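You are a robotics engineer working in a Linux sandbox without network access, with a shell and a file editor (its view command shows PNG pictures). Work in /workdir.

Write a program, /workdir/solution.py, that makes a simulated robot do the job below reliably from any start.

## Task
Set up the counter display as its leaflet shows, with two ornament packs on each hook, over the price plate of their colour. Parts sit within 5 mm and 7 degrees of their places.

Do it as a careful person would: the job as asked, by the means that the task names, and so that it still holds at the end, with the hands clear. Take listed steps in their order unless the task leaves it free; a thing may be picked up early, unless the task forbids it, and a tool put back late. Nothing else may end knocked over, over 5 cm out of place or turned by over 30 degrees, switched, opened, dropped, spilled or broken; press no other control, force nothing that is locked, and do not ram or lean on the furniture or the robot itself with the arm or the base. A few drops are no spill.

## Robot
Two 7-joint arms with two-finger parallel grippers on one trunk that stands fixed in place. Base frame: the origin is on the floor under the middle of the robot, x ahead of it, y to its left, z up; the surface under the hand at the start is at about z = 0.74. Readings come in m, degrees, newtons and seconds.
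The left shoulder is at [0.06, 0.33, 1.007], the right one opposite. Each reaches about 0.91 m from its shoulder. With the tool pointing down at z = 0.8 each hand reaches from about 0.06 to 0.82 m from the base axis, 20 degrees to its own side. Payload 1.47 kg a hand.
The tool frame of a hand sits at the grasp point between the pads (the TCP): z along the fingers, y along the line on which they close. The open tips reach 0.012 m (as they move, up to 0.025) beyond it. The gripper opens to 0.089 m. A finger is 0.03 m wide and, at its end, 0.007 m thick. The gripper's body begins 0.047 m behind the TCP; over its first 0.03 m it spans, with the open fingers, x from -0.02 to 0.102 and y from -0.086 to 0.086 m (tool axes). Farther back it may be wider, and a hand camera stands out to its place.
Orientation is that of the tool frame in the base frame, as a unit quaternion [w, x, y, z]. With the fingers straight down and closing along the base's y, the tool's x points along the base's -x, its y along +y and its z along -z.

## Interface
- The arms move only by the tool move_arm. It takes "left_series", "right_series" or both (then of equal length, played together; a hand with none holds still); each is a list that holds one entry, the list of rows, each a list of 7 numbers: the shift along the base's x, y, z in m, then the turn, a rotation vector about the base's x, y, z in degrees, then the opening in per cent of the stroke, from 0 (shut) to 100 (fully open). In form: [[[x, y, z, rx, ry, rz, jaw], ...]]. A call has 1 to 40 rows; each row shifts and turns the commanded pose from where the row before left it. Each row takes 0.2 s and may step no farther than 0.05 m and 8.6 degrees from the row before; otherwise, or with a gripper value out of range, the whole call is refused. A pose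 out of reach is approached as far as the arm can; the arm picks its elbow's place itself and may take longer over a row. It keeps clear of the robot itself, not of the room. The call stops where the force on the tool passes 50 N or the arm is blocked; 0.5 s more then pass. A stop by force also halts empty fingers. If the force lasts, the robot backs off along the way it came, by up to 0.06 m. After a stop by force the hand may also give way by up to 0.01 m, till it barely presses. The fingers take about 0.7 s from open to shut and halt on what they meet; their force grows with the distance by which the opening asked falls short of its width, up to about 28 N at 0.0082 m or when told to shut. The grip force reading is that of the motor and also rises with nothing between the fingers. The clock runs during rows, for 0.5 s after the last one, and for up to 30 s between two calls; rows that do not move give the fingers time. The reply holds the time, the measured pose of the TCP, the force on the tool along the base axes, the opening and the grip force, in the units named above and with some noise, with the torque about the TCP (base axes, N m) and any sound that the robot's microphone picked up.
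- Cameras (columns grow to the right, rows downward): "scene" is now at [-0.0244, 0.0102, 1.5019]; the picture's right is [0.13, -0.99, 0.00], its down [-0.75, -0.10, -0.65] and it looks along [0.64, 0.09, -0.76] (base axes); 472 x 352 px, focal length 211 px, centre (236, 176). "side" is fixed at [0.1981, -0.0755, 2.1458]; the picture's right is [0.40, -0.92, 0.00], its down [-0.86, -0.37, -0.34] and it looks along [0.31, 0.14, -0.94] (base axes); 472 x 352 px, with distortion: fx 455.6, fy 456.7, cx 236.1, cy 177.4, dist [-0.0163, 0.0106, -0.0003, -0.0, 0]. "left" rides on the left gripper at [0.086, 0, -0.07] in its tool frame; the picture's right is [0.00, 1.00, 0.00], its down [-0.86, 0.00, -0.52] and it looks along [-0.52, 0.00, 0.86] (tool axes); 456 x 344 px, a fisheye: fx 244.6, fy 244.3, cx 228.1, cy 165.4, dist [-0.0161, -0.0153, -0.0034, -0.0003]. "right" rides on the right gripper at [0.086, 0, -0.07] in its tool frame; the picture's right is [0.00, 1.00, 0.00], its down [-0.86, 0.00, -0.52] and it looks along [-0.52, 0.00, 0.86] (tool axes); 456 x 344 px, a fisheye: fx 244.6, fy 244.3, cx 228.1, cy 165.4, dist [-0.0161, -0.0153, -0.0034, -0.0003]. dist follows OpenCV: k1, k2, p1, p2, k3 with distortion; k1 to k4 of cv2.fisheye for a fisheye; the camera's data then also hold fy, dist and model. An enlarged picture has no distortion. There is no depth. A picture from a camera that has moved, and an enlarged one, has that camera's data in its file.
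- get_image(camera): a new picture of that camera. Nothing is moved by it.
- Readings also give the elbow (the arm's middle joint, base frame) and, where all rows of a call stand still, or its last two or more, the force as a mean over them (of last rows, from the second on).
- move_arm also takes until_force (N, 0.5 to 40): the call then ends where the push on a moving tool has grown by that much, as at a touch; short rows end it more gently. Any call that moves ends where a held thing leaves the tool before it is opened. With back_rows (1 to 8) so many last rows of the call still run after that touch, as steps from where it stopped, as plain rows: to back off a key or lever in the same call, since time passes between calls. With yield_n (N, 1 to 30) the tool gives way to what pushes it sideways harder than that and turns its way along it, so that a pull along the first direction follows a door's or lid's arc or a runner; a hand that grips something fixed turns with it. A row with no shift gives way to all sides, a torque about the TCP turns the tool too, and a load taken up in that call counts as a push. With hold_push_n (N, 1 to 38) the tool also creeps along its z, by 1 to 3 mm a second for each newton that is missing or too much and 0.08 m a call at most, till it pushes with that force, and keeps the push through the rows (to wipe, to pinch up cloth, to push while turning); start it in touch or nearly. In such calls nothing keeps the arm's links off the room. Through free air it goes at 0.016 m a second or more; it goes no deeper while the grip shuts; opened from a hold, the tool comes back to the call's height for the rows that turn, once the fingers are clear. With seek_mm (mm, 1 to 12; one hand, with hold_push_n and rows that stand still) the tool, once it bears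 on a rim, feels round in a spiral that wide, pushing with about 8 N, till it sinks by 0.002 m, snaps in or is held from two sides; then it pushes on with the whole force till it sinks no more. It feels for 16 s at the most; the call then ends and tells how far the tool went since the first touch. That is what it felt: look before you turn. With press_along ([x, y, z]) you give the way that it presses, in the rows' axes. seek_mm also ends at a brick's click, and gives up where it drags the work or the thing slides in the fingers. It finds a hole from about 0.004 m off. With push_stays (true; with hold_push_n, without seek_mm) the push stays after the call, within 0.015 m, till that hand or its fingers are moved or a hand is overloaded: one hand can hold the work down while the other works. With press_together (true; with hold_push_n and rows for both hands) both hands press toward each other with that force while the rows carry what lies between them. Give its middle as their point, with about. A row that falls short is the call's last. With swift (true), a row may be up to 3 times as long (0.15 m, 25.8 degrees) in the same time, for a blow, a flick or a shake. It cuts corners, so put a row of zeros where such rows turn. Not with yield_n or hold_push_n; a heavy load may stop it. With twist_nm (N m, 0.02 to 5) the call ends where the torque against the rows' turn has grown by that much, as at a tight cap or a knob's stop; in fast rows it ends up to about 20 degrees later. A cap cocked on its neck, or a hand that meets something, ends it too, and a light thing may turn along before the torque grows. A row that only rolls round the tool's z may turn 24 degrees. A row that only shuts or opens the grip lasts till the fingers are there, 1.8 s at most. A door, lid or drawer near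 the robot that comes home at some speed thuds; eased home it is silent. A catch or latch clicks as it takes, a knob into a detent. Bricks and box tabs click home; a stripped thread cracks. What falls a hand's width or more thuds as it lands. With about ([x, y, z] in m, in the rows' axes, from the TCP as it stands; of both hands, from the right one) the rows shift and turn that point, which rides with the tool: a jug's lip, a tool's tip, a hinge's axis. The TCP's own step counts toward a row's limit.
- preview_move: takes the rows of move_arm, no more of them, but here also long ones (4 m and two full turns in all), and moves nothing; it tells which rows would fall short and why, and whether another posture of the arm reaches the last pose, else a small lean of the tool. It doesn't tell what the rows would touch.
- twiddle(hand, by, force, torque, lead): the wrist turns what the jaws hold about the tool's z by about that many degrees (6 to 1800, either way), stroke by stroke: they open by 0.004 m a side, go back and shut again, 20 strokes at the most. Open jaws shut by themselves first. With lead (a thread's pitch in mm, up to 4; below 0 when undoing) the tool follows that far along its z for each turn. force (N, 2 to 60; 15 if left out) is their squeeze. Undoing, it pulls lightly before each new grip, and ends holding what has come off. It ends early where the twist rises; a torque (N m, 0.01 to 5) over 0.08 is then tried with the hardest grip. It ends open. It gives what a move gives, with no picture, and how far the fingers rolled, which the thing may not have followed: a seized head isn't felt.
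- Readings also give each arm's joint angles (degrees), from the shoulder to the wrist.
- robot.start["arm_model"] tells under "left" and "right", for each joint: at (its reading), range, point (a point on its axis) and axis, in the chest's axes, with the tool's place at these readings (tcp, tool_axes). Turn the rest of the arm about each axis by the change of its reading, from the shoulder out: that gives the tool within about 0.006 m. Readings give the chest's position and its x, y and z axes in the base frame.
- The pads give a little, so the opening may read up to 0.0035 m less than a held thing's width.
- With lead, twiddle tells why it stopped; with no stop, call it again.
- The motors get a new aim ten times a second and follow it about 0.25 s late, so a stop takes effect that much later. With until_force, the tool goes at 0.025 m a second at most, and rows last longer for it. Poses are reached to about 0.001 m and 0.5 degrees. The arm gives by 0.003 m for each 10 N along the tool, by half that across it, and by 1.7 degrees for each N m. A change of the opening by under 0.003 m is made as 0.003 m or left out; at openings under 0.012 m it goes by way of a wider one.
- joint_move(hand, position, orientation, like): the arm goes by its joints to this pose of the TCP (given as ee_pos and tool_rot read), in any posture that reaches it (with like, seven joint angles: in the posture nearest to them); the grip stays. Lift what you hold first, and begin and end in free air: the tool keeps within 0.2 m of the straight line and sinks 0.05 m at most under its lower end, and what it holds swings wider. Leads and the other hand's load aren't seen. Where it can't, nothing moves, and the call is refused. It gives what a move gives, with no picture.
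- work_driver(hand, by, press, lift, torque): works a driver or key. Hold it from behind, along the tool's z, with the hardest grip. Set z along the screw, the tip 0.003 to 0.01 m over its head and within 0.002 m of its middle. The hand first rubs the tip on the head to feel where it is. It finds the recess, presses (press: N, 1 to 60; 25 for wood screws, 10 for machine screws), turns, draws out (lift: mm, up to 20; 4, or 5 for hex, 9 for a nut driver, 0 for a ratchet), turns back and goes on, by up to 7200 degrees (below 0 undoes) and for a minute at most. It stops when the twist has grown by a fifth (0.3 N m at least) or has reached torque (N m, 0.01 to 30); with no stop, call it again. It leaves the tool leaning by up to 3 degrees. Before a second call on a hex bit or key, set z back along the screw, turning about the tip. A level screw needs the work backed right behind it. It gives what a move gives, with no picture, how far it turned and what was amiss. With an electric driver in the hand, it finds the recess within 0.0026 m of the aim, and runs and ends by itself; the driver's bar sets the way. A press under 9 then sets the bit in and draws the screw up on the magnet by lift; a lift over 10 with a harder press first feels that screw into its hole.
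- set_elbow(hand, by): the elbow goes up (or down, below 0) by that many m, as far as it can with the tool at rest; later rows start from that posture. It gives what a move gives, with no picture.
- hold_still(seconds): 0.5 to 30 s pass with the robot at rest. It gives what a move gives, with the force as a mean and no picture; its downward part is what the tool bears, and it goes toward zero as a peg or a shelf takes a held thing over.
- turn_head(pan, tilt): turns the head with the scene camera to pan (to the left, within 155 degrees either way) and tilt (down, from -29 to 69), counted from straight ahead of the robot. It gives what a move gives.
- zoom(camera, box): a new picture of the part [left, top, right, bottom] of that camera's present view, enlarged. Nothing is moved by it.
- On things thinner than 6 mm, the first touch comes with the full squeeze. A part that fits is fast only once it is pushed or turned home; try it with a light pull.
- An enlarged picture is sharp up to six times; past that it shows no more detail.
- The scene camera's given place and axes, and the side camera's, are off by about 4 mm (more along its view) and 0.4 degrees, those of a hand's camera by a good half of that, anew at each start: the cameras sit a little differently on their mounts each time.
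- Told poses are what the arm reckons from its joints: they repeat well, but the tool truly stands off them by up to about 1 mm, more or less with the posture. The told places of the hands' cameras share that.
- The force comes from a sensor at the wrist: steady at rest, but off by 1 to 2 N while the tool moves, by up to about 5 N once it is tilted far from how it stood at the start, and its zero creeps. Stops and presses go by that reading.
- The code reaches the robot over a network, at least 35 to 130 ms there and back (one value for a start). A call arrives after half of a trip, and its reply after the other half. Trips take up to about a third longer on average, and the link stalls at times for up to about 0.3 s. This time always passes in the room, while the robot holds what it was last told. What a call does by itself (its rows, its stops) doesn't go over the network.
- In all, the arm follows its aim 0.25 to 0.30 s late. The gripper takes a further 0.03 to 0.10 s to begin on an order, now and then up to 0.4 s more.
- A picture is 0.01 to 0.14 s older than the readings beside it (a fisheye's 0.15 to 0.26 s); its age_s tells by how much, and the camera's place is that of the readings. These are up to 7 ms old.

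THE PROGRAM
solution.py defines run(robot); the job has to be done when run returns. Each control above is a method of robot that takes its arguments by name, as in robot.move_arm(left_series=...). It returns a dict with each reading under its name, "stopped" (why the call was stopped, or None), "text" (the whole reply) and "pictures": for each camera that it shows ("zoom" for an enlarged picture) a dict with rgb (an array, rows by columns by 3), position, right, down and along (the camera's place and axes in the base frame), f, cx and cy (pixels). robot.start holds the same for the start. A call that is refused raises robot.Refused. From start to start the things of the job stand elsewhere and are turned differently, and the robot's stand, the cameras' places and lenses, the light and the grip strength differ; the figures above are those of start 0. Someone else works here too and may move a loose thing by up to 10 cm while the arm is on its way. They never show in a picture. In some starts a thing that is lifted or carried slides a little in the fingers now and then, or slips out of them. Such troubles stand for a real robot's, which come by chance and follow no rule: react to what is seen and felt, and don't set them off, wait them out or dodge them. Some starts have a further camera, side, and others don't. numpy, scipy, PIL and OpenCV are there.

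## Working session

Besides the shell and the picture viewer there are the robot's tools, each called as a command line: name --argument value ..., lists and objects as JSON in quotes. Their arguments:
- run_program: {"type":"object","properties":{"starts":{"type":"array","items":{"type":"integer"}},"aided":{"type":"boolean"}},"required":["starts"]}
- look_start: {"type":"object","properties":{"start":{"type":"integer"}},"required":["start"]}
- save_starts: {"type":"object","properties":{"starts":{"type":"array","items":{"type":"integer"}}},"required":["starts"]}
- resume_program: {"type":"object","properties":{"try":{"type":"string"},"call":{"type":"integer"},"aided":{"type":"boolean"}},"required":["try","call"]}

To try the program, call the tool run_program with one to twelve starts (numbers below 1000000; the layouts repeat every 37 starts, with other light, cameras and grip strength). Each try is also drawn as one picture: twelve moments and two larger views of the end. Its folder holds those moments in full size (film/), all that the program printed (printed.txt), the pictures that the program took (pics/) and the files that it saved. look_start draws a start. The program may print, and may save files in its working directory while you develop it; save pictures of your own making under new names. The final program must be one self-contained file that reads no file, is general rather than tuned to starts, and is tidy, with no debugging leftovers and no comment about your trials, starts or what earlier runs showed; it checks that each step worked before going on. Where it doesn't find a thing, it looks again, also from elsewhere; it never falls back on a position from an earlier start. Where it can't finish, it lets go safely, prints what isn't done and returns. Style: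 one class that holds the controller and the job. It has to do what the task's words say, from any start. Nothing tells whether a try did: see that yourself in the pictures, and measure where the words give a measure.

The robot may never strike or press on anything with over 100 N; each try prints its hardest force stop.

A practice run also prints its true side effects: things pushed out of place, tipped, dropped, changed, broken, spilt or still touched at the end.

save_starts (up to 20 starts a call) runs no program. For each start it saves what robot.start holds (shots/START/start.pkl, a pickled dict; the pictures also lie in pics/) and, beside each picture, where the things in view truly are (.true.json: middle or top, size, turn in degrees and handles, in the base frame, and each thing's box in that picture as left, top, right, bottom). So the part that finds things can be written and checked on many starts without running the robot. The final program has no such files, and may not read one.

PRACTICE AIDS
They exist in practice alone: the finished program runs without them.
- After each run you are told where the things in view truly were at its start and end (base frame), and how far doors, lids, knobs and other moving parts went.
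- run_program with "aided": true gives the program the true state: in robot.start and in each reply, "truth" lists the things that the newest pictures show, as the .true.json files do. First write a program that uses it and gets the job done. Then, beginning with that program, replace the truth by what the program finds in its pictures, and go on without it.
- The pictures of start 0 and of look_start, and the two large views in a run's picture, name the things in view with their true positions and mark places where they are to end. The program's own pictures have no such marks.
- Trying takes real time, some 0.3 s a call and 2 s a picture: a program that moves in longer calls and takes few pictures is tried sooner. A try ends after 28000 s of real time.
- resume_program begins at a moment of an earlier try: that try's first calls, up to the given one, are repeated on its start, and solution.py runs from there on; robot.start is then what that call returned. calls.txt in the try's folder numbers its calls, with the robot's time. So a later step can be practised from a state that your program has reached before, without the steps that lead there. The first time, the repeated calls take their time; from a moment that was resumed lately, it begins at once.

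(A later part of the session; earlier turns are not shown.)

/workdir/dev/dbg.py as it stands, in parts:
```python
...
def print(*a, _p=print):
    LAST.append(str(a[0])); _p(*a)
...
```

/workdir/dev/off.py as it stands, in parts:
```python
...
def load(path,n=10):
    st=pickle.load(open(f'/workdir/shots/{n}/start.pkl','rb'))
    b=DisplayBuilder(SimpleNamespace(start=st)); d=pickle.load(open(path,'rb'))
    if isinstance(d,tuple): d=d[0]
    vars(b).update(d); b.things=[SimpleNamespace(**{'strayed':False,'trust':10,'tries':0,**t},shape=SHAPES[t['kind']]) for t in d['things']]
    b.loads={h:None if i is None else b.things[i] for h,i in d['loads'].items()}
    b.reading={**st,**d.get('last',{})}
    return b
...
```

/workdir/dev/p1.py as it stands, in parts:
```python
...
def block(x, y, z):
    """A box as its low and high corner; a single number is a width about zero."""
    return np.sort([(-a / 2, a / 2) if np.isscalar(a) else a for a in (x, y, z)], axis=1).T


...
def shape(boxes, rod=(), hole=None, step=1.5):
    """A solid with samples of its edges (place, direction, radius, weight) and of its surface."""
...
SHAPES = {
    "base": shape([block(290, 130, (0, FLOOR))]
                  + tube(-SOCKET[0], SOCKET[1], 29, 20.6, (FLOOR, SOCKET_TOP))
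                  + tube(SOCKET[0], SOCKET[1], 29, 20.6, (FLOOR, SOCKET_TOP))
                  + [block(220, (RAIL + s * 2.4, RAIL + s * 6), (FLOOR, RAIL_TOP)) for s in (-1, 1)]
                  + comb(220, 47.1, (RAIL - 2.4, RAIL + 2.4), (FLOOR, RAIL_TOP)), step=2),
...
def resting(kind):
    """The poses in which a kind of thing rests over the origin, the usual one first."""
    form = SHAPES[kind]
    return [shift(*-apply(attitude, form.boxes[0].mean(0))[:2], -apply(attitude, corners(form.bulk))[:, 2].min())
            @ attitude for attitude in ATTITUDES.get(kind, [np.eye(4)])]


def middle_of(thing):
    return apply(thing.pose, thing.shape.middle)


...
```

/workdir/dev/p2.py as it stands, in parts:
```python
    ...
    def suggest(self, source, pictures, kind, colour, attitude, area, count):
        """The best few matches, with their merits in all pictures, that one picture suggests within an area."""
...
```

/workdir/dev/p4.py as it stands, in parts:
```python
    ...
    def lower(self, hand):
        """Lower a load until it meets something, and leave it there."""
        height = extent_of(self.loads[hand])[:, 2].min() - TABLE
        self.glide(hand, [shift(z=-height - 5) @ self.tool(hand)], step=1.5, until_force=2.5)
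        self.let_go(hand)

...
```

```bash
cd /workdir/dev; sed -n 341,700p p4.py
```

```text
        self.visits.append((hand, tool))
        postures = self.stations(hand, tool, path[0])
        if postures is None:
            return False
        goal = shift(*path[0] + 6 * unit(path[0] - path[1])) @ tool
        if norm(difference(self.tool(hand), goal)) > 25:
            self.park(OTHER[hand])
            self.travel(hand, *self.way_out(hand, goal, postures[1]))
        gate = self.aims[hand]
        if not self.glide(hand, [goal], step=5, until_force=4):
            return True
        self.go(hand, gate, step=10)
        if self.find_in_hand(hand, self.watch(hand, [edges_of(load)])) < 4:
            raise Setback(f"something is in the way of the {load.kind}")
        return False

    def watch(self, hand, groups):
        """The cameras that see the work of a hand, with the other hand brought to look if it can be."""
        return hand, OTHER[hand] if self.observe(OTHER[hand], groups, [self.lens(hand).pose[:3, 3]]) else "scene"

    def in_hand(self, hand):
        """A load with the freedom that it has between the fingers; the thinner it is, the flatter it lies."""
        load = self.loads[hand]
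        lean = min(0.7, load.width / 40)
        return load, self.tool(hand) @ shift(z=12), (2, 0.6, 2, lean, 2, lean)

    def find_in_hand(self, hand, cameras):
        """See how a load lies between the fingers; tells how far it has slid and turned, without end if unseen."""
        load, tool = self.loads[hand], self.tool(hand)
        reach = np.clip(0.55 * load.shape.radius, 20, 42)
        pictures = self.photographs(cameras, extent_of(load), reach + 5)
        pivot = self.in_hand(hand)[1]
        turns = pivot @ turn("y", around(40, min(3.0, 110 / load.shape.radius))) @ inverse(pivot) @ load.pose
        step = max(2, reach / 14)
        moves = grid(around(reach, step), around(2, 2), around(reach, step))
        screens = [self.screens(picture, [load]) for picture in pictures]
        scores = self.sweep(pictures, load.shape, turns, moves @ tool[:3, :3].T, step + 0.5, screens)
        k, m = np.unravel_index(scores.argmax(), scores.shape)
        guesses = [(load.pose, 0.45)]
        if scores.max() > 1.2 * scores[len(turns) // 2, norm(moves) < 3.5].max():
            guesses.insert(0, (shift(*tool[:3, :3] @ (moves[m] * (1, 0, 1))) @ turns[k], 0.65))
        for load.pose, needed in guesses:
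            if self.fit(pictures, [self.in_hand(hand)], 4, play=1.2)[0] > needed:
                break
        else:
            load.pose = tool @ load.grip
            return np.inf
        slide = norm(difference(inverse(load.grip), inverse(load.pose) @ tool))
        if slide > 3.5:
            load.grip = inverse(tool) @ load.pose
        load.pose = tool @ load.grip
        return slide

    def let_go(self, hand):
        self.go(hand, self.tool(hand))
        load, self.loads[hand] = self.loads[hand], None
        self.grip(hand, max(14, load.width + 2 * PLACE_SLACK))
        self.go(hand, self.aims[hand] @ shift(z=-STANDOFF), step=6, until_force=8)

    def lower(self, hand):
        """Lower a load until it meets something, and leave it there."""
        height = extent_of(self.loads[hand])[:, 2].min() - TABLE
        self.glide(hand, [shift(z=-height - 5) @ self.tool(hand)], step=1.5, until_force=2.5)
        self.let_go(hand)

    def stand(self, hand, target):
        """Stand a load on the work top."""
        load = self.loads[hand]
        if self.bring(hand, target, DESCENT):
            self.find_in_hand(hand, self.watch(hand, [edges_of(load)]))
            self.go(hand, shift(z=12) @ target @ inverse(load.grip), step=4, until_force=5)
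            self.lower(hand)
            load.pose = target
            self.look_at(hand, load)

    # ------------------------------------------------------------- assembling

    @staticmethod
    def play_of(thing):
        """A thing of the display with the freedom that it has in its place."""
        pivot, play = PLAY[thing.kind]
        return thing, thing.pose @ shift(z=pivot), play

    @staticmethod
    def joins(load, bearers):
        """Where a load will meet what bears it: for each joint, the edges of both that are nearest."""
        groups, (spots, radius) = (edges_of(load), edges_of(*bearers)), JOINS[load.kind]
        distances = [[norm(group[:, :3] - spot) for group in groups] for spot in apply(load.pose, spots)]
        return [[group[far < far.min() + radius] for group, far in zip(groups, pair)] for pair in distances]

    def built(self):
        """The base and the parts of the display, each set square in its place."""
        parts = [self.holder(*place) for place in PLACES if self.holder(*place)]
        for part in parts:
            part.pose = self.due(part)
        return self.all("base") + parts

    def due(self, thing):
        """The pose that a part of the display should have."""
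        return min(self.variants(thing.kind, self.seat(thing.kind, thing.place)[0]),
                   key=lambda pose: norm(difference(pose, thing.pose)))

    def measure(self, hand, bearers, cameras):
        """Measure a load against what is to bear it."""
        load, parts = self.loads[hand], self.built()
        parts = bearers + [part for part in parts[:4] if not any(part is bearer for bearer in bearers)]
        pictures = [picture for join in self.joins(load, bearers)
                    for picture in self.photographs(cameras, np.vstack(join)[:, :3], 10)]
        pictures += self.photographs(cameras, extent_of(load, *bearers), 25)
        members = [self.in_hand(hand), *map(self.play_of, parts)]
        if self.fit(pictures, members, 6, play=1.0)[:1 + len(bearers)].min() < 0.5:
            raise Setback(f"the {load.kind} and its place do not show as they should")
        self.orient(pictures, load)
        load.grip = inverse(self.tool(hand)) @ load.pose

    def aim(self, plan, key, offset=(0, 0, 0), dither=np.eye(4)):
        """The pose of the tool that has its load at an offset from its place."""
        kind = plan.thing.kind
        target = self.variants(kind, self.seat(kind, key)[0])[plan.variant]
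        return shift(*offset) @ target @ dither @ inverse(plan.thing.grip)

    def insert(self, plan, key, cameras):
        """Feel for the mouth of a seat, in a spiral round where it was seen; tells whether the load went home."""
        hand, kind, home = plan.hand, plan.thing.kind, self.aim(plan, key)[2, 3]
        depth, phase = DEPTHS[kind], self.chance.uniform(0, 2 * np.pi)
        for attempt in range(PROBES):
            angle = phase + 2.4 * attempt
            x, y, yaw = np.sqrt(attempt) * np.array([np.cos(angle), np.sin(angle), np.sin(3 * angle)]) * FUMBLE[kind]
            tool = self.aim(plan, key, dither=shift(x, y) @ turn("z", yaw))
            self.go(hand, shift(z=depth + 3) @ tool, step=3, until_force=5)
            self.aims[hand] = self.tool(hand)
            heights = [*np.arange(depth + 2.4, max(ENTERED[kind], depth - 7), -0.6), -1.5]
            self.glide(hand, shift(z=np.array(heights)) @ tool, step=1.5, until_force=1.5)
            entered = self.tool(hand)[2, 3] - home < ENTERED[kind]
            if entered and self.push_home(hand, tool, cameras):
                return True
            height = depth + (2 * HOVER if entered or attempt == PROBES - 1 else 4.5)
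            self.go(hand, shift(z=home + height - self.tool(hand)[2, 3]) @ self.tool(hand), step=4)
            if entered:
                break
        return False

    def push_home(self, hand, home, cameras):
        """Push a load down its seat until the tool is at a pose, and rock it if it binds; tells whether it went."""
        load = self.loads[hand]
        if self.tool(hand)[2, 3] > home[2, 3] + 1:
            self.glide(hand, [shift(z=-2) @ home], step=1.0, until_force=7)
        if self.tool(hand)[2, 3] < home[2, 3] + 2:
            return True
        for force in (5, 7, 9):
            spread = force / 5 * np.repeat((0.5, 60 / load.shape.radius), 3) * (1, 1, 0, 1, 1, 1)
            rocking = [load.pose @ twist(six) @ inverse(load.grip) for six in self.chance.normal(0, spread, (16, 6))]
            self.aims[hand] = self.tool(hand)
            self.glide(hand, [*rocking, self.tool(hand)], hold_push_n=force, press_along=[0, 0, -1])
            self.aims[hand] = shift(z=-0.3 * force) @ self.tool(hand)
            if self.find_in_hand(hand, cameras) > 6:
                break
            if load.pose[2, 3] < (home @ load.grip)[2, 3] + 2:
                return True
        return False

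    def thread(self, plan, key, cameras):
        """Lead a pack along the rod of its hook; tells whether it went, which it has not if the rod has turned it."""
        hand, stations = plan.hand, [self.aim(plan, key, offset) for offset in self.seat("pack", key)[1]]
        self.aims[hand], threaded = self.tool(hand), False
        try:
            threaded = (not self.glide(hand, stations[:-1], step=3, until_force=2)
                        and self.find_in_hand(hand, cameras) < 6)
        finally:
            if not threaded:
                passed = norm((self.tool(hand) - stations[0])[:3, 3])
                self.go(hand, *[pose for pose in stations[::-1] if norm((pose - stations[0])[:3, 3]) <= passed], step=3)
        if threaded:
            self.glide(hand, stations[-1:], step=1, until_force=1.5)
        return threaded

    def install(self, plan, key):
        """Try to bring the part that a hand holds into its place, and see that it sits there."""
        hand, thing = plan.hand, plan.thing
        _, path, bearers = self.seat(thing.kind, key)
        thing.tries += 1
        if not self.bring(hand, plan.target, path):
            return
        cameras = self.watch(hand, [group for join in self.joins(thing, bearers) for group in join])
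        if self.find_in_hand(hand, cameras) > 6:
            return
        self.go(hand, self.aim(plan, key, self.seat(thing.kind, key)[1][0]), step=4, until_force=3)
        self.note(self.robot.hold_still(seconds=0.5))
        self.measure(hand, bearers, cameras)
        if norm(difference(self.tool(hand), self.aim(plan, key, self.seat(thing.kind, key)[1][0]))) > 7:
            return
        if (self.thread if thing.kind == "pack" else self.insert)(plan, key, cameras):
            thing.place, self.visits = key, []
            self.let_go(hand)
            pictures = self.photographs(cameras, extent_of(thing), 20)
            if not self.check_built(pictures, [thing, *bearers]):
                raise Setback(f"the {thing.kind} has not stayed in its place")
            self.orient(pictures, thing)
            if thing.kind != "pack" and (np.array(self.misfit(thing)) > (4, 7)).any():
                thing.place = None
                raise Setback(f"the {thing.kind} sits askew")

    def misfit(self, thing):
        """How far a part is from its place: the distance of its middle, and the angle."""
        middle = shift(*thing.shape.middle)
        error = difference(self.due(thing) @ middle, thing.pose @ middle)
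        return norm(error[:3]), norm(error[3:])

    def check_built(self, pictures, parts):
        """Reopen the places whose parts, among some, no longer show there; tells whether there are none."""
        shares = self.fit(pictures, [self.play_of(part) for part in parts], 6, play=1.0)
        gone = [part for part, share in zip(parts, shares)
                if part.place is not None and share < 0.35 and part.seen > 0.3]
        self.forget(*gone)
        return not gone

    def inspect(self):
        """Look the whole display over; tells whether all its parts are there."""
        parts = self.built()
        hand = "left" if parts[0].pose[1, 3] > 0 else "right"
        self.park(OTHER[hand])
        seeing = self.observe(hand, [edges_of(part) for part in parts[1:]], distances=(300, 370))
        pictures = self.photographs([hand] * seeing, extent_of(*parts), 20)
        self.park(hand)
        return self.check_built(pictures + self.photographs(["scene"], extent_of(*parts), 20), parts)

    # --------------------------------------------------------------------- job

    def fill(self, kind, key):
        """Take the next step towards filling a place of the display."""
        held = [load for load in self.loads.values() if load]
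        if held and not any(held[0] is part and part.tries < TRIES_A_GRIP for part in self.loose(kind, key)):
            return self.withdraw()
        parts = held or [part for part in self.loose(kind, key) if part.strayed] or self.loose(kind, key)
        if not parts:
            raise Setback(f"no {kind} is found")
        pose, path, _ = self.seat(kind, key)
        for self.wary in (True, False):
            takings = [self.takings(part) for part in parts]
            plan = min((self.plan(option, pose, path) for option in takings), key=lambda option: option.cost)
            if plan.cost > (20 if held else 9):
                stopover = self.plan_stopover(min(takings, key=lambda option: option.costs.min()), pose, path)
                if stopover.cost < plan.cost:
                    return self.move_aside(stopover)
            if np.isfinite(plan.cost):
                break
        if np.isinf(plan.cost):
            if held:
                return self.withdraw()
            for part in parts:
                plan = self.plan_drag(part)
                if plan:
                    self.drag(plan)
                self.forget(part)
            raise Setback(f"the {kind} could not be brought to its place from where it was")
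        if not held:
            self.pick(plan)
        if self.loads[plan.hand]:
            self.install(plan, key)

    def move_aside(self, plan):
        if not self.loads[plan.hand]:
            self.pick(plan)
        if self.loads[plan.hand]:
            self.stand(plan.hand, plan.target)

    def open_places(self):
        return [place for place in PLACES if not self.holder(*place)]

    def step(self):
        """Do the next thing that the job needs; tells whether the job is done."""
        if not self.open_places():
            return self.inspect()
        plan = None if any(self.loads.values()) else self.plan_ahead()
        if plan:
            self.move_aside(plan)
        else:
            self.fill(*self.open_places()[0])
        return False

    def withdraw(self):
        """Put down what is held, and park both hands."""
        for hand in SIDES:
            for _ in range(3):
                if self.loads[hand]:
                    self.stand(hand, self.resting_place(hand))
            if self.loads[hand]:
                self.lower(hand)
        for hand in SIDES:
            self.park(hand)

    def persist(self, action):
        """Try an action a few times; tells whether it worked."""
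        for _ in range(3):
            try:
                action()
                return True
            except (Setback, self.robot.Refused) as setback:
                print(f"Setback: {setback}.")
        return False

    def run(self):
        if not self.persist(self.get_bearings):
            return print("Not done: nothing is set up, as the work place could not be made out.")
        steps, upset, done = Counter(), False, False
        while not done and max(steps.values(), default=0) < TRIES:
            steps[len(self.open_places())] += 1 + upset
            try:
                if upset:
                    self.take_stock()
                upset, done = False, self.step()
            except (Setback, self.robot.Refused) as setback:
                print(f"Setback: {setback}.")
                upset = True
        if not self.persist(self.withdraw):
            print("Not done: the hands could not be taken clear.")
        for kind, key in self.open_places():
            print(f"Not done: the {kind} for place {key}.")
        print("The display is set up." if done else "The display is not finished.")


def run(robot):
    DisplayBuilder(robot).run()
```

```bash
cd /workdir/dev; sed -n 244,322p p2.py; cat t_leaf.py; cat t_carry.py; cat t_136.py; cat off.py
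```

```text
                camera = self.viewpoint(picture)
                screens = self.screens(picture, [thing])
                points, pixels, normals, worth = self.outline(picture, thing.shape, thing.pose, screens)
                if len(points) < 5:
                    continue
                local = apply(inverse(camera), points)
                size = np.median(local[:, 2]) / picture.f
                pixel_reach = max(2.0, window / size)
                if stage < 2:
                    offset = normals @ self.best_shift(picture, pixels, normals, worth, pixel_reach)
                    strength = np.full(len(points), 2.0)
                else:
                    offset, strength = self.nearest_edges(picture, pixels, normals, pixel_reach)
                gradients = np.c_[normals, -dot(normals, local[:, :2]) / local[:, 2]] @ camera[:3, :3].T
                row = np.zeros((len(points), *state.shape))
                row[:, i] = effect(frame, points, gradients)
                row[:, j] = -effect(picture.pose, points, gradients)
                if picture.camera in mounts:
                    row[:, mounts.index(picture.camera) - len(mounts)] = row[:, j]
                noise = np.hypot(0.3, 0.7 * size)
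                rows.append(row.reshape(len(points), -1) / noise)
                errors.append(offset * local[:, 2] / picture.f / noise)
                tolerance = np.full(len(points), max(0.5, window / noise / 2))
                weights.append(np.c_[(strength / 3 - 0.3).clip(0, 1) * worth, tolerance])
                found[i] += worth[(strength > 1.8) & (abs(offset) < max(1.0, 0.45 / size))].sum(), worth.sum()
            if not rows:
                break
            rows, errors, (trust, width) = np.vstack(rows), np.concatenate(errors), np.vstack(weights).T
            prior, change = spreads.ravel() ** -2, np.zeros(state.size)
            for _ in range(6):
                weight = trust / (1 + ((errors - rows @ change) / width) ** 2)
                change = np.linalg.solve(rows.T @ (weight[:, None] * rows) + np.diag(prior),
                                         rows.T @ (weight * errors) - prior * state.ravel())
            state += change.reshape(state.shape)
            for (thing, frame, _), start, six in zip(members, starts, state):
                thing.pose = frame @ twist(six) @ inverse(frame) @ start
            for picture, pose, six in zip(pictures, told, state[stands]):
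                picture.pose = pose @ twist(six)
            for camera, six in zip(mounts, state[len(members) + len(pictures):]):
                self.mounts[camera] = twist(six)
        for picture, pose in zip(pictures, told):
            picture.pose = pose
        for thing, (good, visible) in zip(things, found):
            thing.seen = visible / len(thing.shape.edges)
        return found[:, 0] / (found[:, 1] + 10)

    @staticmethod
    def on_top(thing, slack=5.0):
        """A thing that is free to slide and turn on what it stands on."""
        return thing, shift(*middle_of(thing)), (slack, slack, 0, 0, 0, slack)

    def settle(self, pictures, thing, reach, step, swing=None):
        """Slide and turn a thing on its support to where its edges match best."""
        pivot = apply(thing.pose, thing.shape.boxes[0].mean(0))
        stride = min(4.0, 57 * step / thing.shape.radius)
        turns = turn("z", around(3 * stride if swing is None else swing, stride)) @ shift(*-pivot) @ thing.pose
        spots = pivot + grid(around(reach, step), around(reach, step), [0])
        scores = self.sweep(pictures, thing.shape, turns, spots, step, [self.screens(p, [thing]) for p in pictures])
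        k, m = np.unravel_index(scores.argmax(), scores.shape)
        thing.pose = shift(*spots[m]) @ turns[k]

    def merit(self, pictures, thing, share):
        """How credible a fitted thing is, from its outline and its colour."""
        form, tinted = thing.shape, []
        points = apply(thing.pose, form.faces)
        inner = apply(thing.pose, form.faces - np.sign(form.faces - form.boxes[0].mean(0)))
        for picture in pictures:
            seen = self.in_frame(picture, self.project(picture, points))
            seen &= ~self.hidden(points, self.viewpoint(picture)[:3, 3],
                                 self.screens(picture, [thing]) + [(thing.pose, form.boxes)])
            tinted += list(self.sample(picture, self.tint(picture, thing.colour), inner[seen]))
        return share * min(1, sum(tinted) / (len(tinted) + 1) / 0.3) * min(1, thing.seen / 0.6)

    def showing(self, pictures, thing):
        """Those of some pictures that have a thing in their frame."""
        points = apply(thing.pose, thing.shape.edges[:60, :3])
        return [picture for picture in pictures if self.in_frame(picture, self.project(picture, points)).mean() > 0.3]

    def recognise(self, pictures, thing, reach, swing=None):
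exec(open('/workdir/dev/off.py').read())
import glob
ims=[]
for r in sys.argv[1:]:
    p=sorted(glob.glob(f'/workdir/runs/{r}/search*.pkl'))[0]; b=load(p); d=pickle.load(open(p,'rb'))
    s=[SimpleNamespace(**{**x,'image':x['image'].astype(np.float32),'maps':{}}) for x in d[1]][0]
    b.things=[]; t=time.time()
    c=b.suggest(s,[s],'leaflet','white',resting('leaflet')[0],lambda sp:sp[:,0]>450,7)
    print(r,[(round(float(m),2),round(float(t.seen),2),*np.round(middle_of(t)[:2]).astype(int).tolist()) for m,t in c],round(time.time()-t))
    im=s.image[...,::-1].astype('u1').copy()
    for u in b.outline(s,c[0][1].shape,c[0][1].pose,[])[1]: cv2.circle(im,tuple(u.astype(int)),1,(255,0,255),-1)
    ims.append(im[:420,400:1080])
while len(ims)%2: ims.append(ims[0]*0)
cv2.imwrite('/workdir/v/a.png',np.vstack([np.hstack(ims[i:i+2]) for i in range(0,min(4,len(ims)),2)]))
exec(open('/workdir/dev/off.py').read())
R=[];T=[];out=[];N=[]
for path,h,i,frame,width,target,pth in pickle.load(open(sys.argv[1],'rb')):
    b=load(path); b.visits=[]; b.chance=np.random.default_rng(1)
    for x in SIDES: setq(b,x,PARKED)
    t=b.things[i]; kind=t.kind; tool=t.pose@frame; up=shift(z=max(LIFT,DEPTHS.get(kind,0)+HOVER))@tool
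    q=b.stations(h,tool,up[:3,3]-tool[:3,3])[1]; setq(b,h,q); b.reading[h+'_opening']=width/1000
    t.grip=inverse(frame); t.width=width; b.loads[h]=t
    g,q=b.way_out(h,b.tool(h),q); setq(b,h,q)
    tool=target@frame; J=b.stations(h,tool,pth[0])
    goal=b.way_out(h,*b.way_out(h,shift(*pth[0]+6*unit(pth[0]-pth[1]))@tool,J[1]))[1]
    t0=time.time()
    try: r=b.route(h,goal)
    except Setback: out.append('FAIL'); continue
    T.append(time.time()-t0)
    Q=np.vstack([np.linspace(a,c,2+int(norm((a-c)*JOINT_WEIGHTS)/3)) for a,c in zip(r,r[1:])]); s=b.links(h,Q)[3]@t.grip@np.r_[t.shape.middle,1]
    R.append(np.mean(((s[:,2]-TABLE)/300)**4*0.4)); N.append((len(r)-1,len(Q)))
    out.append('%s%d %.0f/%.0f/%.0f%s'%(kind[:2],len(r)-1,s[0,2],s[:,2].max(),s[-1,2],'E'*int((~b.over_top(s,50)).any())))
if len(sys.argv)>2: print(' | '.join(out))
print('risk %.4f max %.3f cpu %.1f max %.1f'%(np.mean(R),max(R),np.mean(T),max(T)),'legs,steps',np.mean(N,0),out.count('FAIL'))
exec(open('/workdir/dev/off.py').read())
b=load('/workdir/runs/028_start136/state0186.pkl'); b.visits=[]
for x in SIDES: setq(b,x,PARKED)
kind,key=b.open_places()[0]; pose,pth,_=b.seat(kind,key)
for p in b.loose(kind,key):
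    o=b.plan(b.takings(p),pose,pth); print(np.round(middle_of(p)),o.cost,getattr(o,'hand',0))
plan=min((b.plan(b.takings(p),pose,pth) for p in b.loose(kind,key)),key=lambda o:o.cost)
h,t,frame=plan.hand,plan.thing,plan.frame; tool=t.pose@frame; up=shift(z=30)@tool
q=b.stations(h,tool,30*UP)[1]; setq(b,h,q); b.reading[h+'_opening']=plan.width/1000
t.grip=inverse(frame); t.width=plan.width; b.loads[h]=t
g,q=b.way_out(h,b.tool(h),q); setq(b,h,q)
tool=plan.target@frame; J=b.stations(h,tool,pth[0]); goal=b.way_out(h,*b.way_out(h,shift(*pth[0]+6*unit(pth[0]-pth[1]))@tool,J[1]))[1]
for k in range(3):
    r=b.route(h,goal)
    Q=np.vstack([np.linspace(a,c,2+int(norm((a-c)*JOINT_WEIGHTS)/12)) for a,c in zip(r,r[1:])]); s=b.links(h,Q)[3]@t.grip@np.r_[t.shape.middle,1]
    d=sum(b.over_top(s,m) for m in range(0,400,10))*10
    print(len(r)-1,' '.join('(%d,%d h%d d%d)'%(a[0],a[1],a[2]-740,e) for a,e in zip(s,d)))
import pickle,os,time,sys
os.environ['OMP_NUM_THREADS']='1'
exec(''.join(open(f'/workdir/dev/p{i}.py').read() for i in(1,2,3,4)))
np.set_printoptions(suppress=True, precision=2, linewidth=200)
def load(path,n=10):
    st=pickle.load(open(f'/workdir/shots/{n}/start.pkl','rb'))
    b=DisplayBuilder(SimpleNamespace(start=st)); d=pickle.load(open(path,'rb'))
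    if isinstance(d,tuple): d=d[0]
    vars(b).update(d); b.things=[SimpleNamespace(**{'strayed':False,'trust':10,'tries':0,**t},shape=SHAPES[t['kind']]) for t in d['things']]
    b.loads={h:None if i is None else b.things[i] for h,i in d['loads'].items()}
    b.reading={**st,**d.get('last',{})}
    return b
def setq(b,hand,q):
    T=b.links(hand,np.array(q,float))[3]; b.reading[hand+'_joint angles']=list(q); b.reading[hand+'_ee_pos']=T[:3,3]/1000
    b.reading[hand+'_tool_rot']=np.roll(Rotation.from_matrix(T[:3,:3]).as_quat(),1)
```

```bash
cd /workdir; python3 - <<'E'
import json,glob
for f in sorted(glob.glob('shots/*/pics/*scene.true.json'))[:5]:
    d=json.load(open(f))
    L=d if isinstance(d,list) else d.get('things',d)
    for t in L:
        if 'leaf' in json.dumps(t).lower() or 'stand' in json.dumps(t).lower(): print(f,t)
E
python3 dev/t_leaf.py 028_start136 027_start126 027_start123 026_start3; cat dev/t_leaf2.py
```

```text
028_start136 [(0.75, 0.66, 1035, 7), (0.73, 0.66, 1030, -52), (0.72, 1.0, 891, -13), (0.71, 1.0, 860, -19), (0.71, 1.0, 892, -25), (0.65, 0.67, 1041, -5), (0.5, 1.0, 884, -15)] 3
027_start126 [(0.77, 0.67, 1021, -38), (0.76, 1.0, 878, -58), (0.74, 1.0, 866, -55), (0.74, 1.0, 866, -55), (0.67, 0.67, 1024, -90), (0.63, 0.67, 1021, -50), (0.48, 0.69, 983, -41)] 3
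027_start123 [(0.85, 1.0, 863, 30), (0.76, 1.0, 865, 29), (0.7, 0.67, 1012, 7), (0.69, 1.0, 861, 16), (0.68, 0.67, 1018, 53), (0.62, 0.67, 1020, 42), (0.57, 1.0, 857, -115)] 4
026_start3 [(0.8, 0.87, 931, 65), (0.8, 0.92, 938, 66), (0.75, 0.93, 940, 55), (0.67, 1.0, 905, 60), (0.65, 0.72, 938, 63), (0.4, 0.65, 598, -7), (0.36, 0.93, 914, 68)] 4
exec(open('/workdir/dev/off.py').read())
import glob
from scipy.optimize import least_squares
ims=[]
for r in sys.argv[1:]:
    p=sorted(glob.glob(f'/workdir/runs/{r}/search*.pkl'))[1]; b=load(p); d=pickle.load(open(p,'rb'))
    s=[SimpleNamespace(**{**x,'image':x['image'].astype(np.float32),'maps':{}}) for x in d[1]][0]
    L=b.things[0]; X,Z=np.meshgrid(np.arange(-250,250,1.),np.arange(330,-40,-1.))
    uv=b.project(s,apply(L.pose,np.stack([X,0*X,Z],-1))).astype(np.float32)-.5
    im=cv2.remap(s.image,uv,None,cv2.INTER_LINEAR)[...,::-1].astype('u1').copy()
    for x in(40,460): im[::6,x]=(255,0,255)
    for z in(33,330): im[z,::6]=(255,0,255)
    ims.append(cv2.resize(im,None,fx=.9,fy=.9))
cv2.imwrite('/workdir/v/a.png',np.vstack([np.hstack(ims[:3]),np.hstack(ims[3:])]))
```

```bash
cd /workdir; cat > dev/t_leaf3.py <<'E'
exec(open('/workdir/dev/off.py').read())
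import glob
runs=sorted(glob.glob('/workdir/runs/02[78]_start*'))[int(sys.argv[1])::2]
data=[]
for r in runs:
    p=sorted(glob.glob(f'{r}/search*.pkl'))[0]; d=pickle.load(open(p,'rb'))
    data.append((r,load(p),[SimpleNamespace(**{**x,'image':x['image'].astype(np.float32),'maps':{}}) for x in d[1]][0]))
for w,h in [(420,297),(420,305),(428,305),(428,297),(420,310)]:
    SHAPES['leaflet']=shape([block(w,(0,1),(0,h))],step=3); out=[]
    for r,b,s in data:
        b.things=[]
        c=b.suggest(s,[s],'leaflet','white',resting('leaflet')[0],lambda sp:sp[:,0]>450,7)
        out.append('%s %.2f/%.2f x%d'%(r[-3:],c[0][0],c[0][1].seen,middle_of(c[0][1])[0]))
    print(w,h,' | '.join(out),flush=True)
E
(python3 dev/t_leaf3.py 0 > /tmp/l0.txt &  python3 dev/t_leaf3.py 1 > /tmp/l1.txt; wait); cat /tmp/l0.txt /tmp/l1.txt
```

```text
420 297 123 0.85/1.00 x862 | 127 0.91/1.00 x876 | 129 0.96/1.00 x881 | 133 0.77/0.85 x936 | 136 0.75/0.66 x1034 | 138 0.94/1.00 x896 | 140 0.96/1.00 x873 | 142 0.74/1.00 x888
420 305 123 0.87/1.00 x866 | 127 0.74/1.00 x866 | 129 0.88/1.00 x859 | 133 0.95/0.84 x931 | 136 0.96/1.00 x885 | 138 0.90/1.00 x875 | 140 0.85/1.00 x852 | 142 0.95/1.00 x889
428 305 123 0.71/1.00 x865 | 127 0.71/1.00 x865 | 129 0.74/1.00 x849 | 133 0.98/0.84 x930 | 136 0.99/1.00 x884 | 138 0.97/1.00 x896 | 140 0.98/1.00 x873 | 142 0.97/1.00 x889
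428 297 123 0.74/1.00 x861 | 127 0.75/1.00 x862 | 129 0.98/1.00 x880 | 133 0.76/0.70 x955 | 136 0.98/1.00 x883 | 138 0.96/1.00 x896 | 140 0.98/1.00 x872 | 142 0.97/1.00 x888
420 310 123 0.71/0.65 x1020 | 127 0.71/0.65 x1031 | 129 0.74/0.66 x1021 | 133 0.87/0.78 x908 | 136 0.84/1.00 x871 | 138 0.77/1.00 x876 | 140 0.73/1.00 x851 | 142 0.76/1.00 x868
420 297 126 0.77/0.67 x1021 | 128 0.86/1.00 x865 | 131 0.95/1.00 x870 | 134 0.96/1.00 x898 | 137 0.96/1.00 x781 | 139 0.94/1.00 x842 | 141 0.96/1.00 x755 | 143 0.75/1.00 x905
420 305 126 0.82/1.00 x868 | 128 0.90/1.00 x863 | 131 0.88/1.00 x849 | 134 0.95/1.00 x898 | 137 0.90/1.00 x763 | 139 0.91/1.00 x824 | 141 0.86/1.00 x738 | 143 0.88/1.00 x882
428 305 126 0.72/0.66 x1019 | 128 0.92/1.00 x863 | 131 0.96/1.00 x871 | 134 0.98/1.00 x898 | 137 0.74/1.00 x778 | 139 0.73/1.00 x827 | 141 0.70/1.00 x742 | 143 0.90/1.00 x881
428 297 126 0.98/1.00 x888 | 128 0.93/1.00 x863 | 131 0.98/1.00 x870 | 134 0.97/1.00 x897 | 137 0.97/1.00 x781 | 139 0.97/1.00 x842 | 141 0.98/1.00 x755 | 143 0.76/1.00 x911
420 310 126 0.77/0.65 x1025 | 128 0.80/1.00 x859 | 131 0.74/1.00 x850 | 134 0.78/1.00 x876 | 137 0.77/1.00 x762 | 139 0.79/1.00 x826 | 141 0.72/1.00 x737 | 143 0.87/1.00 x883
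```

```bash
cd /workdir/dev; cp -r /workdir/dev /workdir/dev_bak28 2>/dev/null; grep -n "self\.top\b\|\.top\b" *.py | grep -v "^t_\|^e[0-9]" | head -20; cat dbg.py | head -200
```

```text
feas.py:6:    b.things,b.top,b.bare=pickle.load(open(f'/workdir/surv/t{n}.pkl','rb'))
mkw.py:17:    pickle.dump((b.things,b.top,b.bare),open(f'/workdir/surv/t{n}.pkl','wb'))
p2.py:498:        self.top = cv2.fillConvexPoly(np.zeros_like(bare), cv2.convexHull(cv2.findNonZero(main)), 1)
p2.py:499:        self.bare = cells[(self.top & bare).ravel() > 0]
p2.py:503:        depth = cv2.distanceTransform(self.top, cv2.DIST_L2, 3) - cv2.distanceTransform(1 - self.top, cv2.DIST_L2, 3)
tv.py:46:    cv2.imwrite(f'/workdir/v/s{n}.png',im); pickle.dump((b.things,b.top,b.bare,b.clutter),open(f'/workdir/surv/w{n}.pkl','wb'))


import pickle, time, traceback
DROP = {}
np.set_printoptions(suppress=True, precision=2, linewidth=200)
LOG = []
def log(*a):
    LOG.append(' '.join(str(x) for x in a))
    open('log.txt', 'w').write('\n'.join(LOG) + '\n')
def yaw_(T): return np.degrees(np.arctan2(T[1, 0], T[0, 0]))
LAST = []
def print(*a, _p=print):
    LAST.append(str(a[0])); _p(*a)
class Spy:
    def __init__(s, r): s.r = r; s.start = r.start; s.Refused = r.Refused; s.n = s.refused = 0; s.pics = 0; s.times = {}
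    def __getattr__(s, name):
        def f(**k):
            t = time.time()
            try: rep = getattr(s.r, name)(**k)
            except s.r.Refused as e:
                s.n += 1; s.refused += 1; log('  REFUSED', name, str(e)[:150]); raise
            s.times.setdefault(name, []).append(time.time() - t)
            s.n += 1; s.pics += name in ('zoom', 'get_image')
            return rep
        return f
class Debug(DisplayBuilder):
    shot = 0
    def overlay(self, pics, things, tag):
        ims = []
        for p in pics:
            im = cv2.resize(p.image[:, :, ::-1].clip(0, 255).astype('u1'), None, fx=1, fy=1)
            told = p.pose; p.pose = getattr(p, 'fitted', told) if tag != 'search' else told
            for th in things:
                for u in self.outline(p, th.shape, th.pose, self.screens(p, [th]))[1]:
                    cv2.circle(im, tuple(((u - .5) * 16).astype(int)), 8, (255, 0, 255), -1, cv2.LINE_AA, 4)
            ims.append(im); p.pose = told
        if ims:
            h = max(i.shape[0] for i in ims); self.shot += 1
            cv2.imwrite('o%03d_%s.jpg' % (self.shot, tag), np.hstack([np.pad(i, ((0, h - i.shape[0]), (0, 0), (0, 0))) for i in ims]))
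    def fit(self, pictures, members, reach, **k):
        before = [m[0].pose for m in members]
        r = super().fit(pictures, members, reach, **k)
        if not self.quiet:
            self.overlay(pictures, [m[0] for m in members], members[0][0].kind)
            if self.all_fit and len(members) > 3: log('  shares', ' '.join('%s %.2f/%.2f' % (m[0].kind[:2], s, m[0].seen) for m, s in zip(members, r)))
            members = members[:1] if len(members) > 6 else members[:3]
            log('  fit o%d' % self.shot, ' ; '.join('%s %.2f/%.2f %s' % (m[0].kind, s, m[0].seen, np.round(difference(np.eye(4), inverse(b) @ m[0].pose), 1)) for m, s, b in zip(members, r, before)), 'wob', np.round([norm(p.fitted[:3, 3] - p.pose[:3, 3]) for p in pictures], 1))
            if k.get('mounts'): log('  mounts', [(c, difference(np.eye(4), self.mounts[c])) for c in k['mounts']])
        return r
    quiet = False
    def find(self, *a, **k):
        q, self.quiet = self.quiet, True
        try: return super().find(*a, **k)
        finally: self.quiet = q
    def check_loose(self, pictures, things):
        q, self.quiet = self.quiet, True
        try: r = super().check_loose(pictures, things)
        finally: self.quiet = q
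        gone = [t for t in things if not any(t is x for x in self.things)]
        if gone: self.overlay(pictures, things, 'search'); log('  gone o%d' % self.shot, [(t.kind, round(t.seen, 2)) for t in gone])
        return r
    def dump(self, name, pictures, *more):
        pickle.dump((self.state(), [{**{k: v for k, v in vars(p).items() if k != 'maps'}, 'image': p.image.clip(0, 255).astype('u1')} for p in pictures], *more), open('%s%04d.pkl' % (name, self.robot.n), 'wb'))
    def search(self, pictures, entries):
        self.dump('search', pictures)
        old = list(self.things); super().search(pictures, entries); self.overlay(pictures, self.things, 'search')
        log('search o%d' % self.shot, 'missing', self.missing(), 'weak', [(t.kind, np.round(t.pose[:3, 3]), *map(float, t.why[:3])) for t in self.things if not any(t is x for x in old) and (t.why[0] < .68 or len(old) > 5)])
    def suggest(self, *a):
        q, self.quiet = self.quiet, True
        try: return super().suggest(*a)
        finally: self.quiet = q
    def pin_down(self, pictures, thing):
        self.dump('pin', pictures, (thing.kind, thing.colour, thing.pose)); a = middle_of(thing); t = time.process_time()
        q, self.quiet = self.quiet, True
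        r = super().pin_down(pictures, thing); self.quiet = q
        self.overlay(pictures, [thing], 'search'); log('  PIN o%d' % self.shot, thing.kind, np.round(a), '->', np.round(middle_of(thing)), 'up', np.round(thing.pose[2, :3], 2), 'merit %.2f cpu %.0f' % (r, time.process_time() - t))
        return r
    def orient(self, pictures, thing, **k):
        a, t = thing.pose, thing.trust; super().orient(pictures, thing, **k)
        if thing.kind in MARKS and not self.quiet:
            if norm(difference(a, thing.pose)) > 5: log('  ORIENT', thing.kind, np.round(difference(np.eye(4), inverse(a) @ thing.pose)[3:]), 'trust %.0f>%.0f' % (t, thing.trust))
            elif thing.trust < 25: log('  trust %.0f>%.0f' % (t, thing.trust))
    def route(self, hand, goal):
        r = super().route(hand, goal)
        if self.loads[hand]:
            q = np.vstack([np.linspace(a, b, 12) for a, b in zip(r, r[1:])]); s = self.links(hand, q)[3] @ self.loads[hand].grip @ np.r_[self.loads[hand].shape.middle, 1]
            log('  carry', len(r) - 1, 'top %.0f' % s[:, 2].max(), 'edge' * int((~self.over_top(s, 50)).any()))
        return r
    def check_load(self, hand):
        load = self.loads[hand]
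        todo = DROP.get(START, {})
        if load and load.kind in todo and self.swung and self.tool(hand)[2, 3] > 790 and norm((self.tool(hand)[:3, 3] - self.all('base')[0].pose[:3, 3])[:2]) < todo[load.kind]:
            todo.pop(load.kind); log('  DROP', np.round(self.tool(hand)[:3, 3])); j = self.jaws[hand]; self.grip(hand, load.width + 15); self.robot.hold_still(seconds=1); self.grip(hand, j)
        self.swung = False
        super().check_load(hand)
    swung = False
    def check_built(self, pictures, parts):
        self.all_fit = True
        r = super().check_built(pictures, parts); self.all_fit = False
        log('  misfit', [(t.kind[:2], *np.round(self.misfit(t), 1).tolist()) for t in (parts if len(parts) > 3 else parts[:1]) if t.place is not None and any(t is x for x in self.things)], r)
        return r
    all_fit = False
    def inspect(self):
        pickle.dump(self.state(), open('state%04d.pkl' % self.robot.n, 'wb'))
        log('== #%d t%.0f inspect' % (self.robot.n, self.reading['time_s'])); return super().inspect()
    def find_in_hand(self, *a):
        r = super().find_in_hand(*a)
        if r > 3.5: log('  SLIDE %.1f' % r)
        return r
    def take_stock(self):
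        log('** #%d SETBACK' % self.robot.n, LAST[-1], np.round([self.tool(h)[:3, 3] for h in SIDES]).tolist()); pickle.dump(self.state(), open('upset%04d.pkl' % self.robot.n, 'wb'))
        self.upsets = getattr(self, 'upsets', 0) + 1
        self.ups = getattr(self, 'ups', Counter()); self.ups[len(self.open_places())] += 1
        if max(self.ups.values()) > 4: raise KeyboardInterrupt
        return super().take_stock()
    def push_home(self, hand, home, cameras):
        n = self.robot.n; r = super().push_home(hand, home, cameras)
        if self.robot.n > n + 1: log('  ROCKED', self.robot.n - n, r, round(self.tool(hand)[2, 3] - home[2, 3], 1))
        return r
    def drag(self, plan):
        log(' DRAG', plan.hand, plan.thing.kind, np.round(middle_of(plan.thing)), np.round(plan.move), np.round(plan.tool[:3, 2], 2)); return super().drag(plan)
    def move_aside(self, plan):
        log(' aside', plan.thing.kind, np.round(plan.target[:2, 3]), 'up', np.round(plan.target[2, :3], 1)); return super().move_aside(plan)
    def glide(self, hand, poses, **k):
        n = self.robot.n
        r = super().glide(hand, poses, **k)
        if r and not VERBOSE: log('   #%d stop%s %.1f' % (self.robot.n, k.get('until_force', ''), norm(difference(poses[-1], self.tool(hand))[:3])), '' if 'force on the tool' in r else r[:80])
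        if VERBOSE: log('   #%d glide' % self.robot.n, hand[0], 'err', difference(poses[-1], self.tool(hand)), 'F', self.reading[hand + '_contact_force'], str(r)[:60] if r else '')
        return r
    def grip(self, hand, opening):
        super().grip(hand, opening)
        if VERBOSE or opening in (0, 41, 15): log('   #%d grip' % self.robot.n, hand[0], opening, self.opening(hand), self.reading[hand + '_gripper_force'])
    def swing(self, hand, joints):
        self.swung = True; q = self.joints(hand); n = self.robot.refused
        try: super().swing(hand, joints)
        finally:
            if self.robot.refused > n: log('   from', hand[0], np.round(q), 'to', np.round(joints), np.round(self.links(hand, joints)[3][:3, 3]))
        if abs(self.joints(hand) - joints)[[1, 3, 5]].max() > 12: log('   swing off', hand[0], np.round(joints), np.round(self.joints(hand)))
    def state(self):
        d = {k: v for k, v in vars(self).items() if k not in ('robot', 'reading', 'grip_tables', 'lenses', 'debug')}
        d['last'] = {k: v for k, v in self.reading.items() if k != 'pictures'}
        d['things'] = [{k: v for k, v in vars(t).items() if k != 'shape'} for t in self.things]
        d['loads'] = {h: next((i for i, t in enumerate(self.things) if t is l), None) for h, l in self.loads.items()}
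        return d
    def restore(self, d):
        vars(self).update(d); self.ups = Counter()
        self.things = [SimpleNamespace(**{'strayed': False, 'trust': 10, 'tries': 0, **t}, shape=SHAPES[t['kind']]) for t in d['things']]
        self.loads = {h: None if i is None else self.things[i] for h, i in d['loads'].items()}
    def fill(self, kind, key):
        pickle.dump(self.state(), open('state%04d.pkl' % self.robot.n, 'wb'))
        log('== #%d t%.0f cpu%.0f real%.0f' % (self.robot.n, self.reading['time_s'], time.process_time(), time.time() - T0), kind, key)
        if STOP and (kind, key) == STOP: raise KeyboardInterrupt
        return super().fill(kind, key)
    def pick(self, plan):
        T = plan.thing.pose @ plan.frame
        log(' pick', plan.hand, plan.thing.kind, np.round(plan.thing.pose[:3, 3]), 'w', plan.width, 'tilt %.0f cost %.1f' % (np.degrees(np.arccos(-T[2, 2])), plan.cost), 'tcp', np.round(plan.frame[:3, 3]))
        return super().pick(plan)
    def get_bearings(self):
        if RESUME:
            import base64, zlib
            self.restore(pickle.loads(zlib.decompress(base64.b64decode(RESUME)))); self.robot.n = RESUME_AT + 3
        else: super().get_bearings()
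def run(robot):
    global T0, START
    START = round(robot.start['left_ee_pos'][0] * 1e4)
    global DROPS; DROPS = len(DROP.get(START, ()))
    T0 = time.time(); spy = Spy(robot)
    if RESUME:
        spy.start = {**robot.start, 'pictures': {c: robot.get_image(camera=c)['pictures'][c] for c in ('scene', 'left', 'right')}}
        if 'arm_model' not in spy.start: spy.start['arm_model'] = ARM_MODEL
    b = Debug(spy)
    try: b.run()
    except KeyboardInterrupt: pass
    except Exception: tb = [l.strip() for l in traceback.format_exc().splitlines() if '~' not in l and '^' not in l]; log('EXC', ' | '.join(tb[-5:])); print(tb[-1])
    log('END #%d pics %d t%.0f cpu%.0f real%.0f' % (spy.n, spy.pics, b.reading['time_s'], time.process_time(), time.time() - T0))
    log({k: (len(v), round(sum(v))) for k, v in spy.times.items()})
    for t in b.things: log('  ', t.kind, t.colour, t.place, np.round(apply(t.pose, t.shape.middle), 1), round(yaw_(t.pose), 1))
    print(LOG[-len(b.things) - 2])
```

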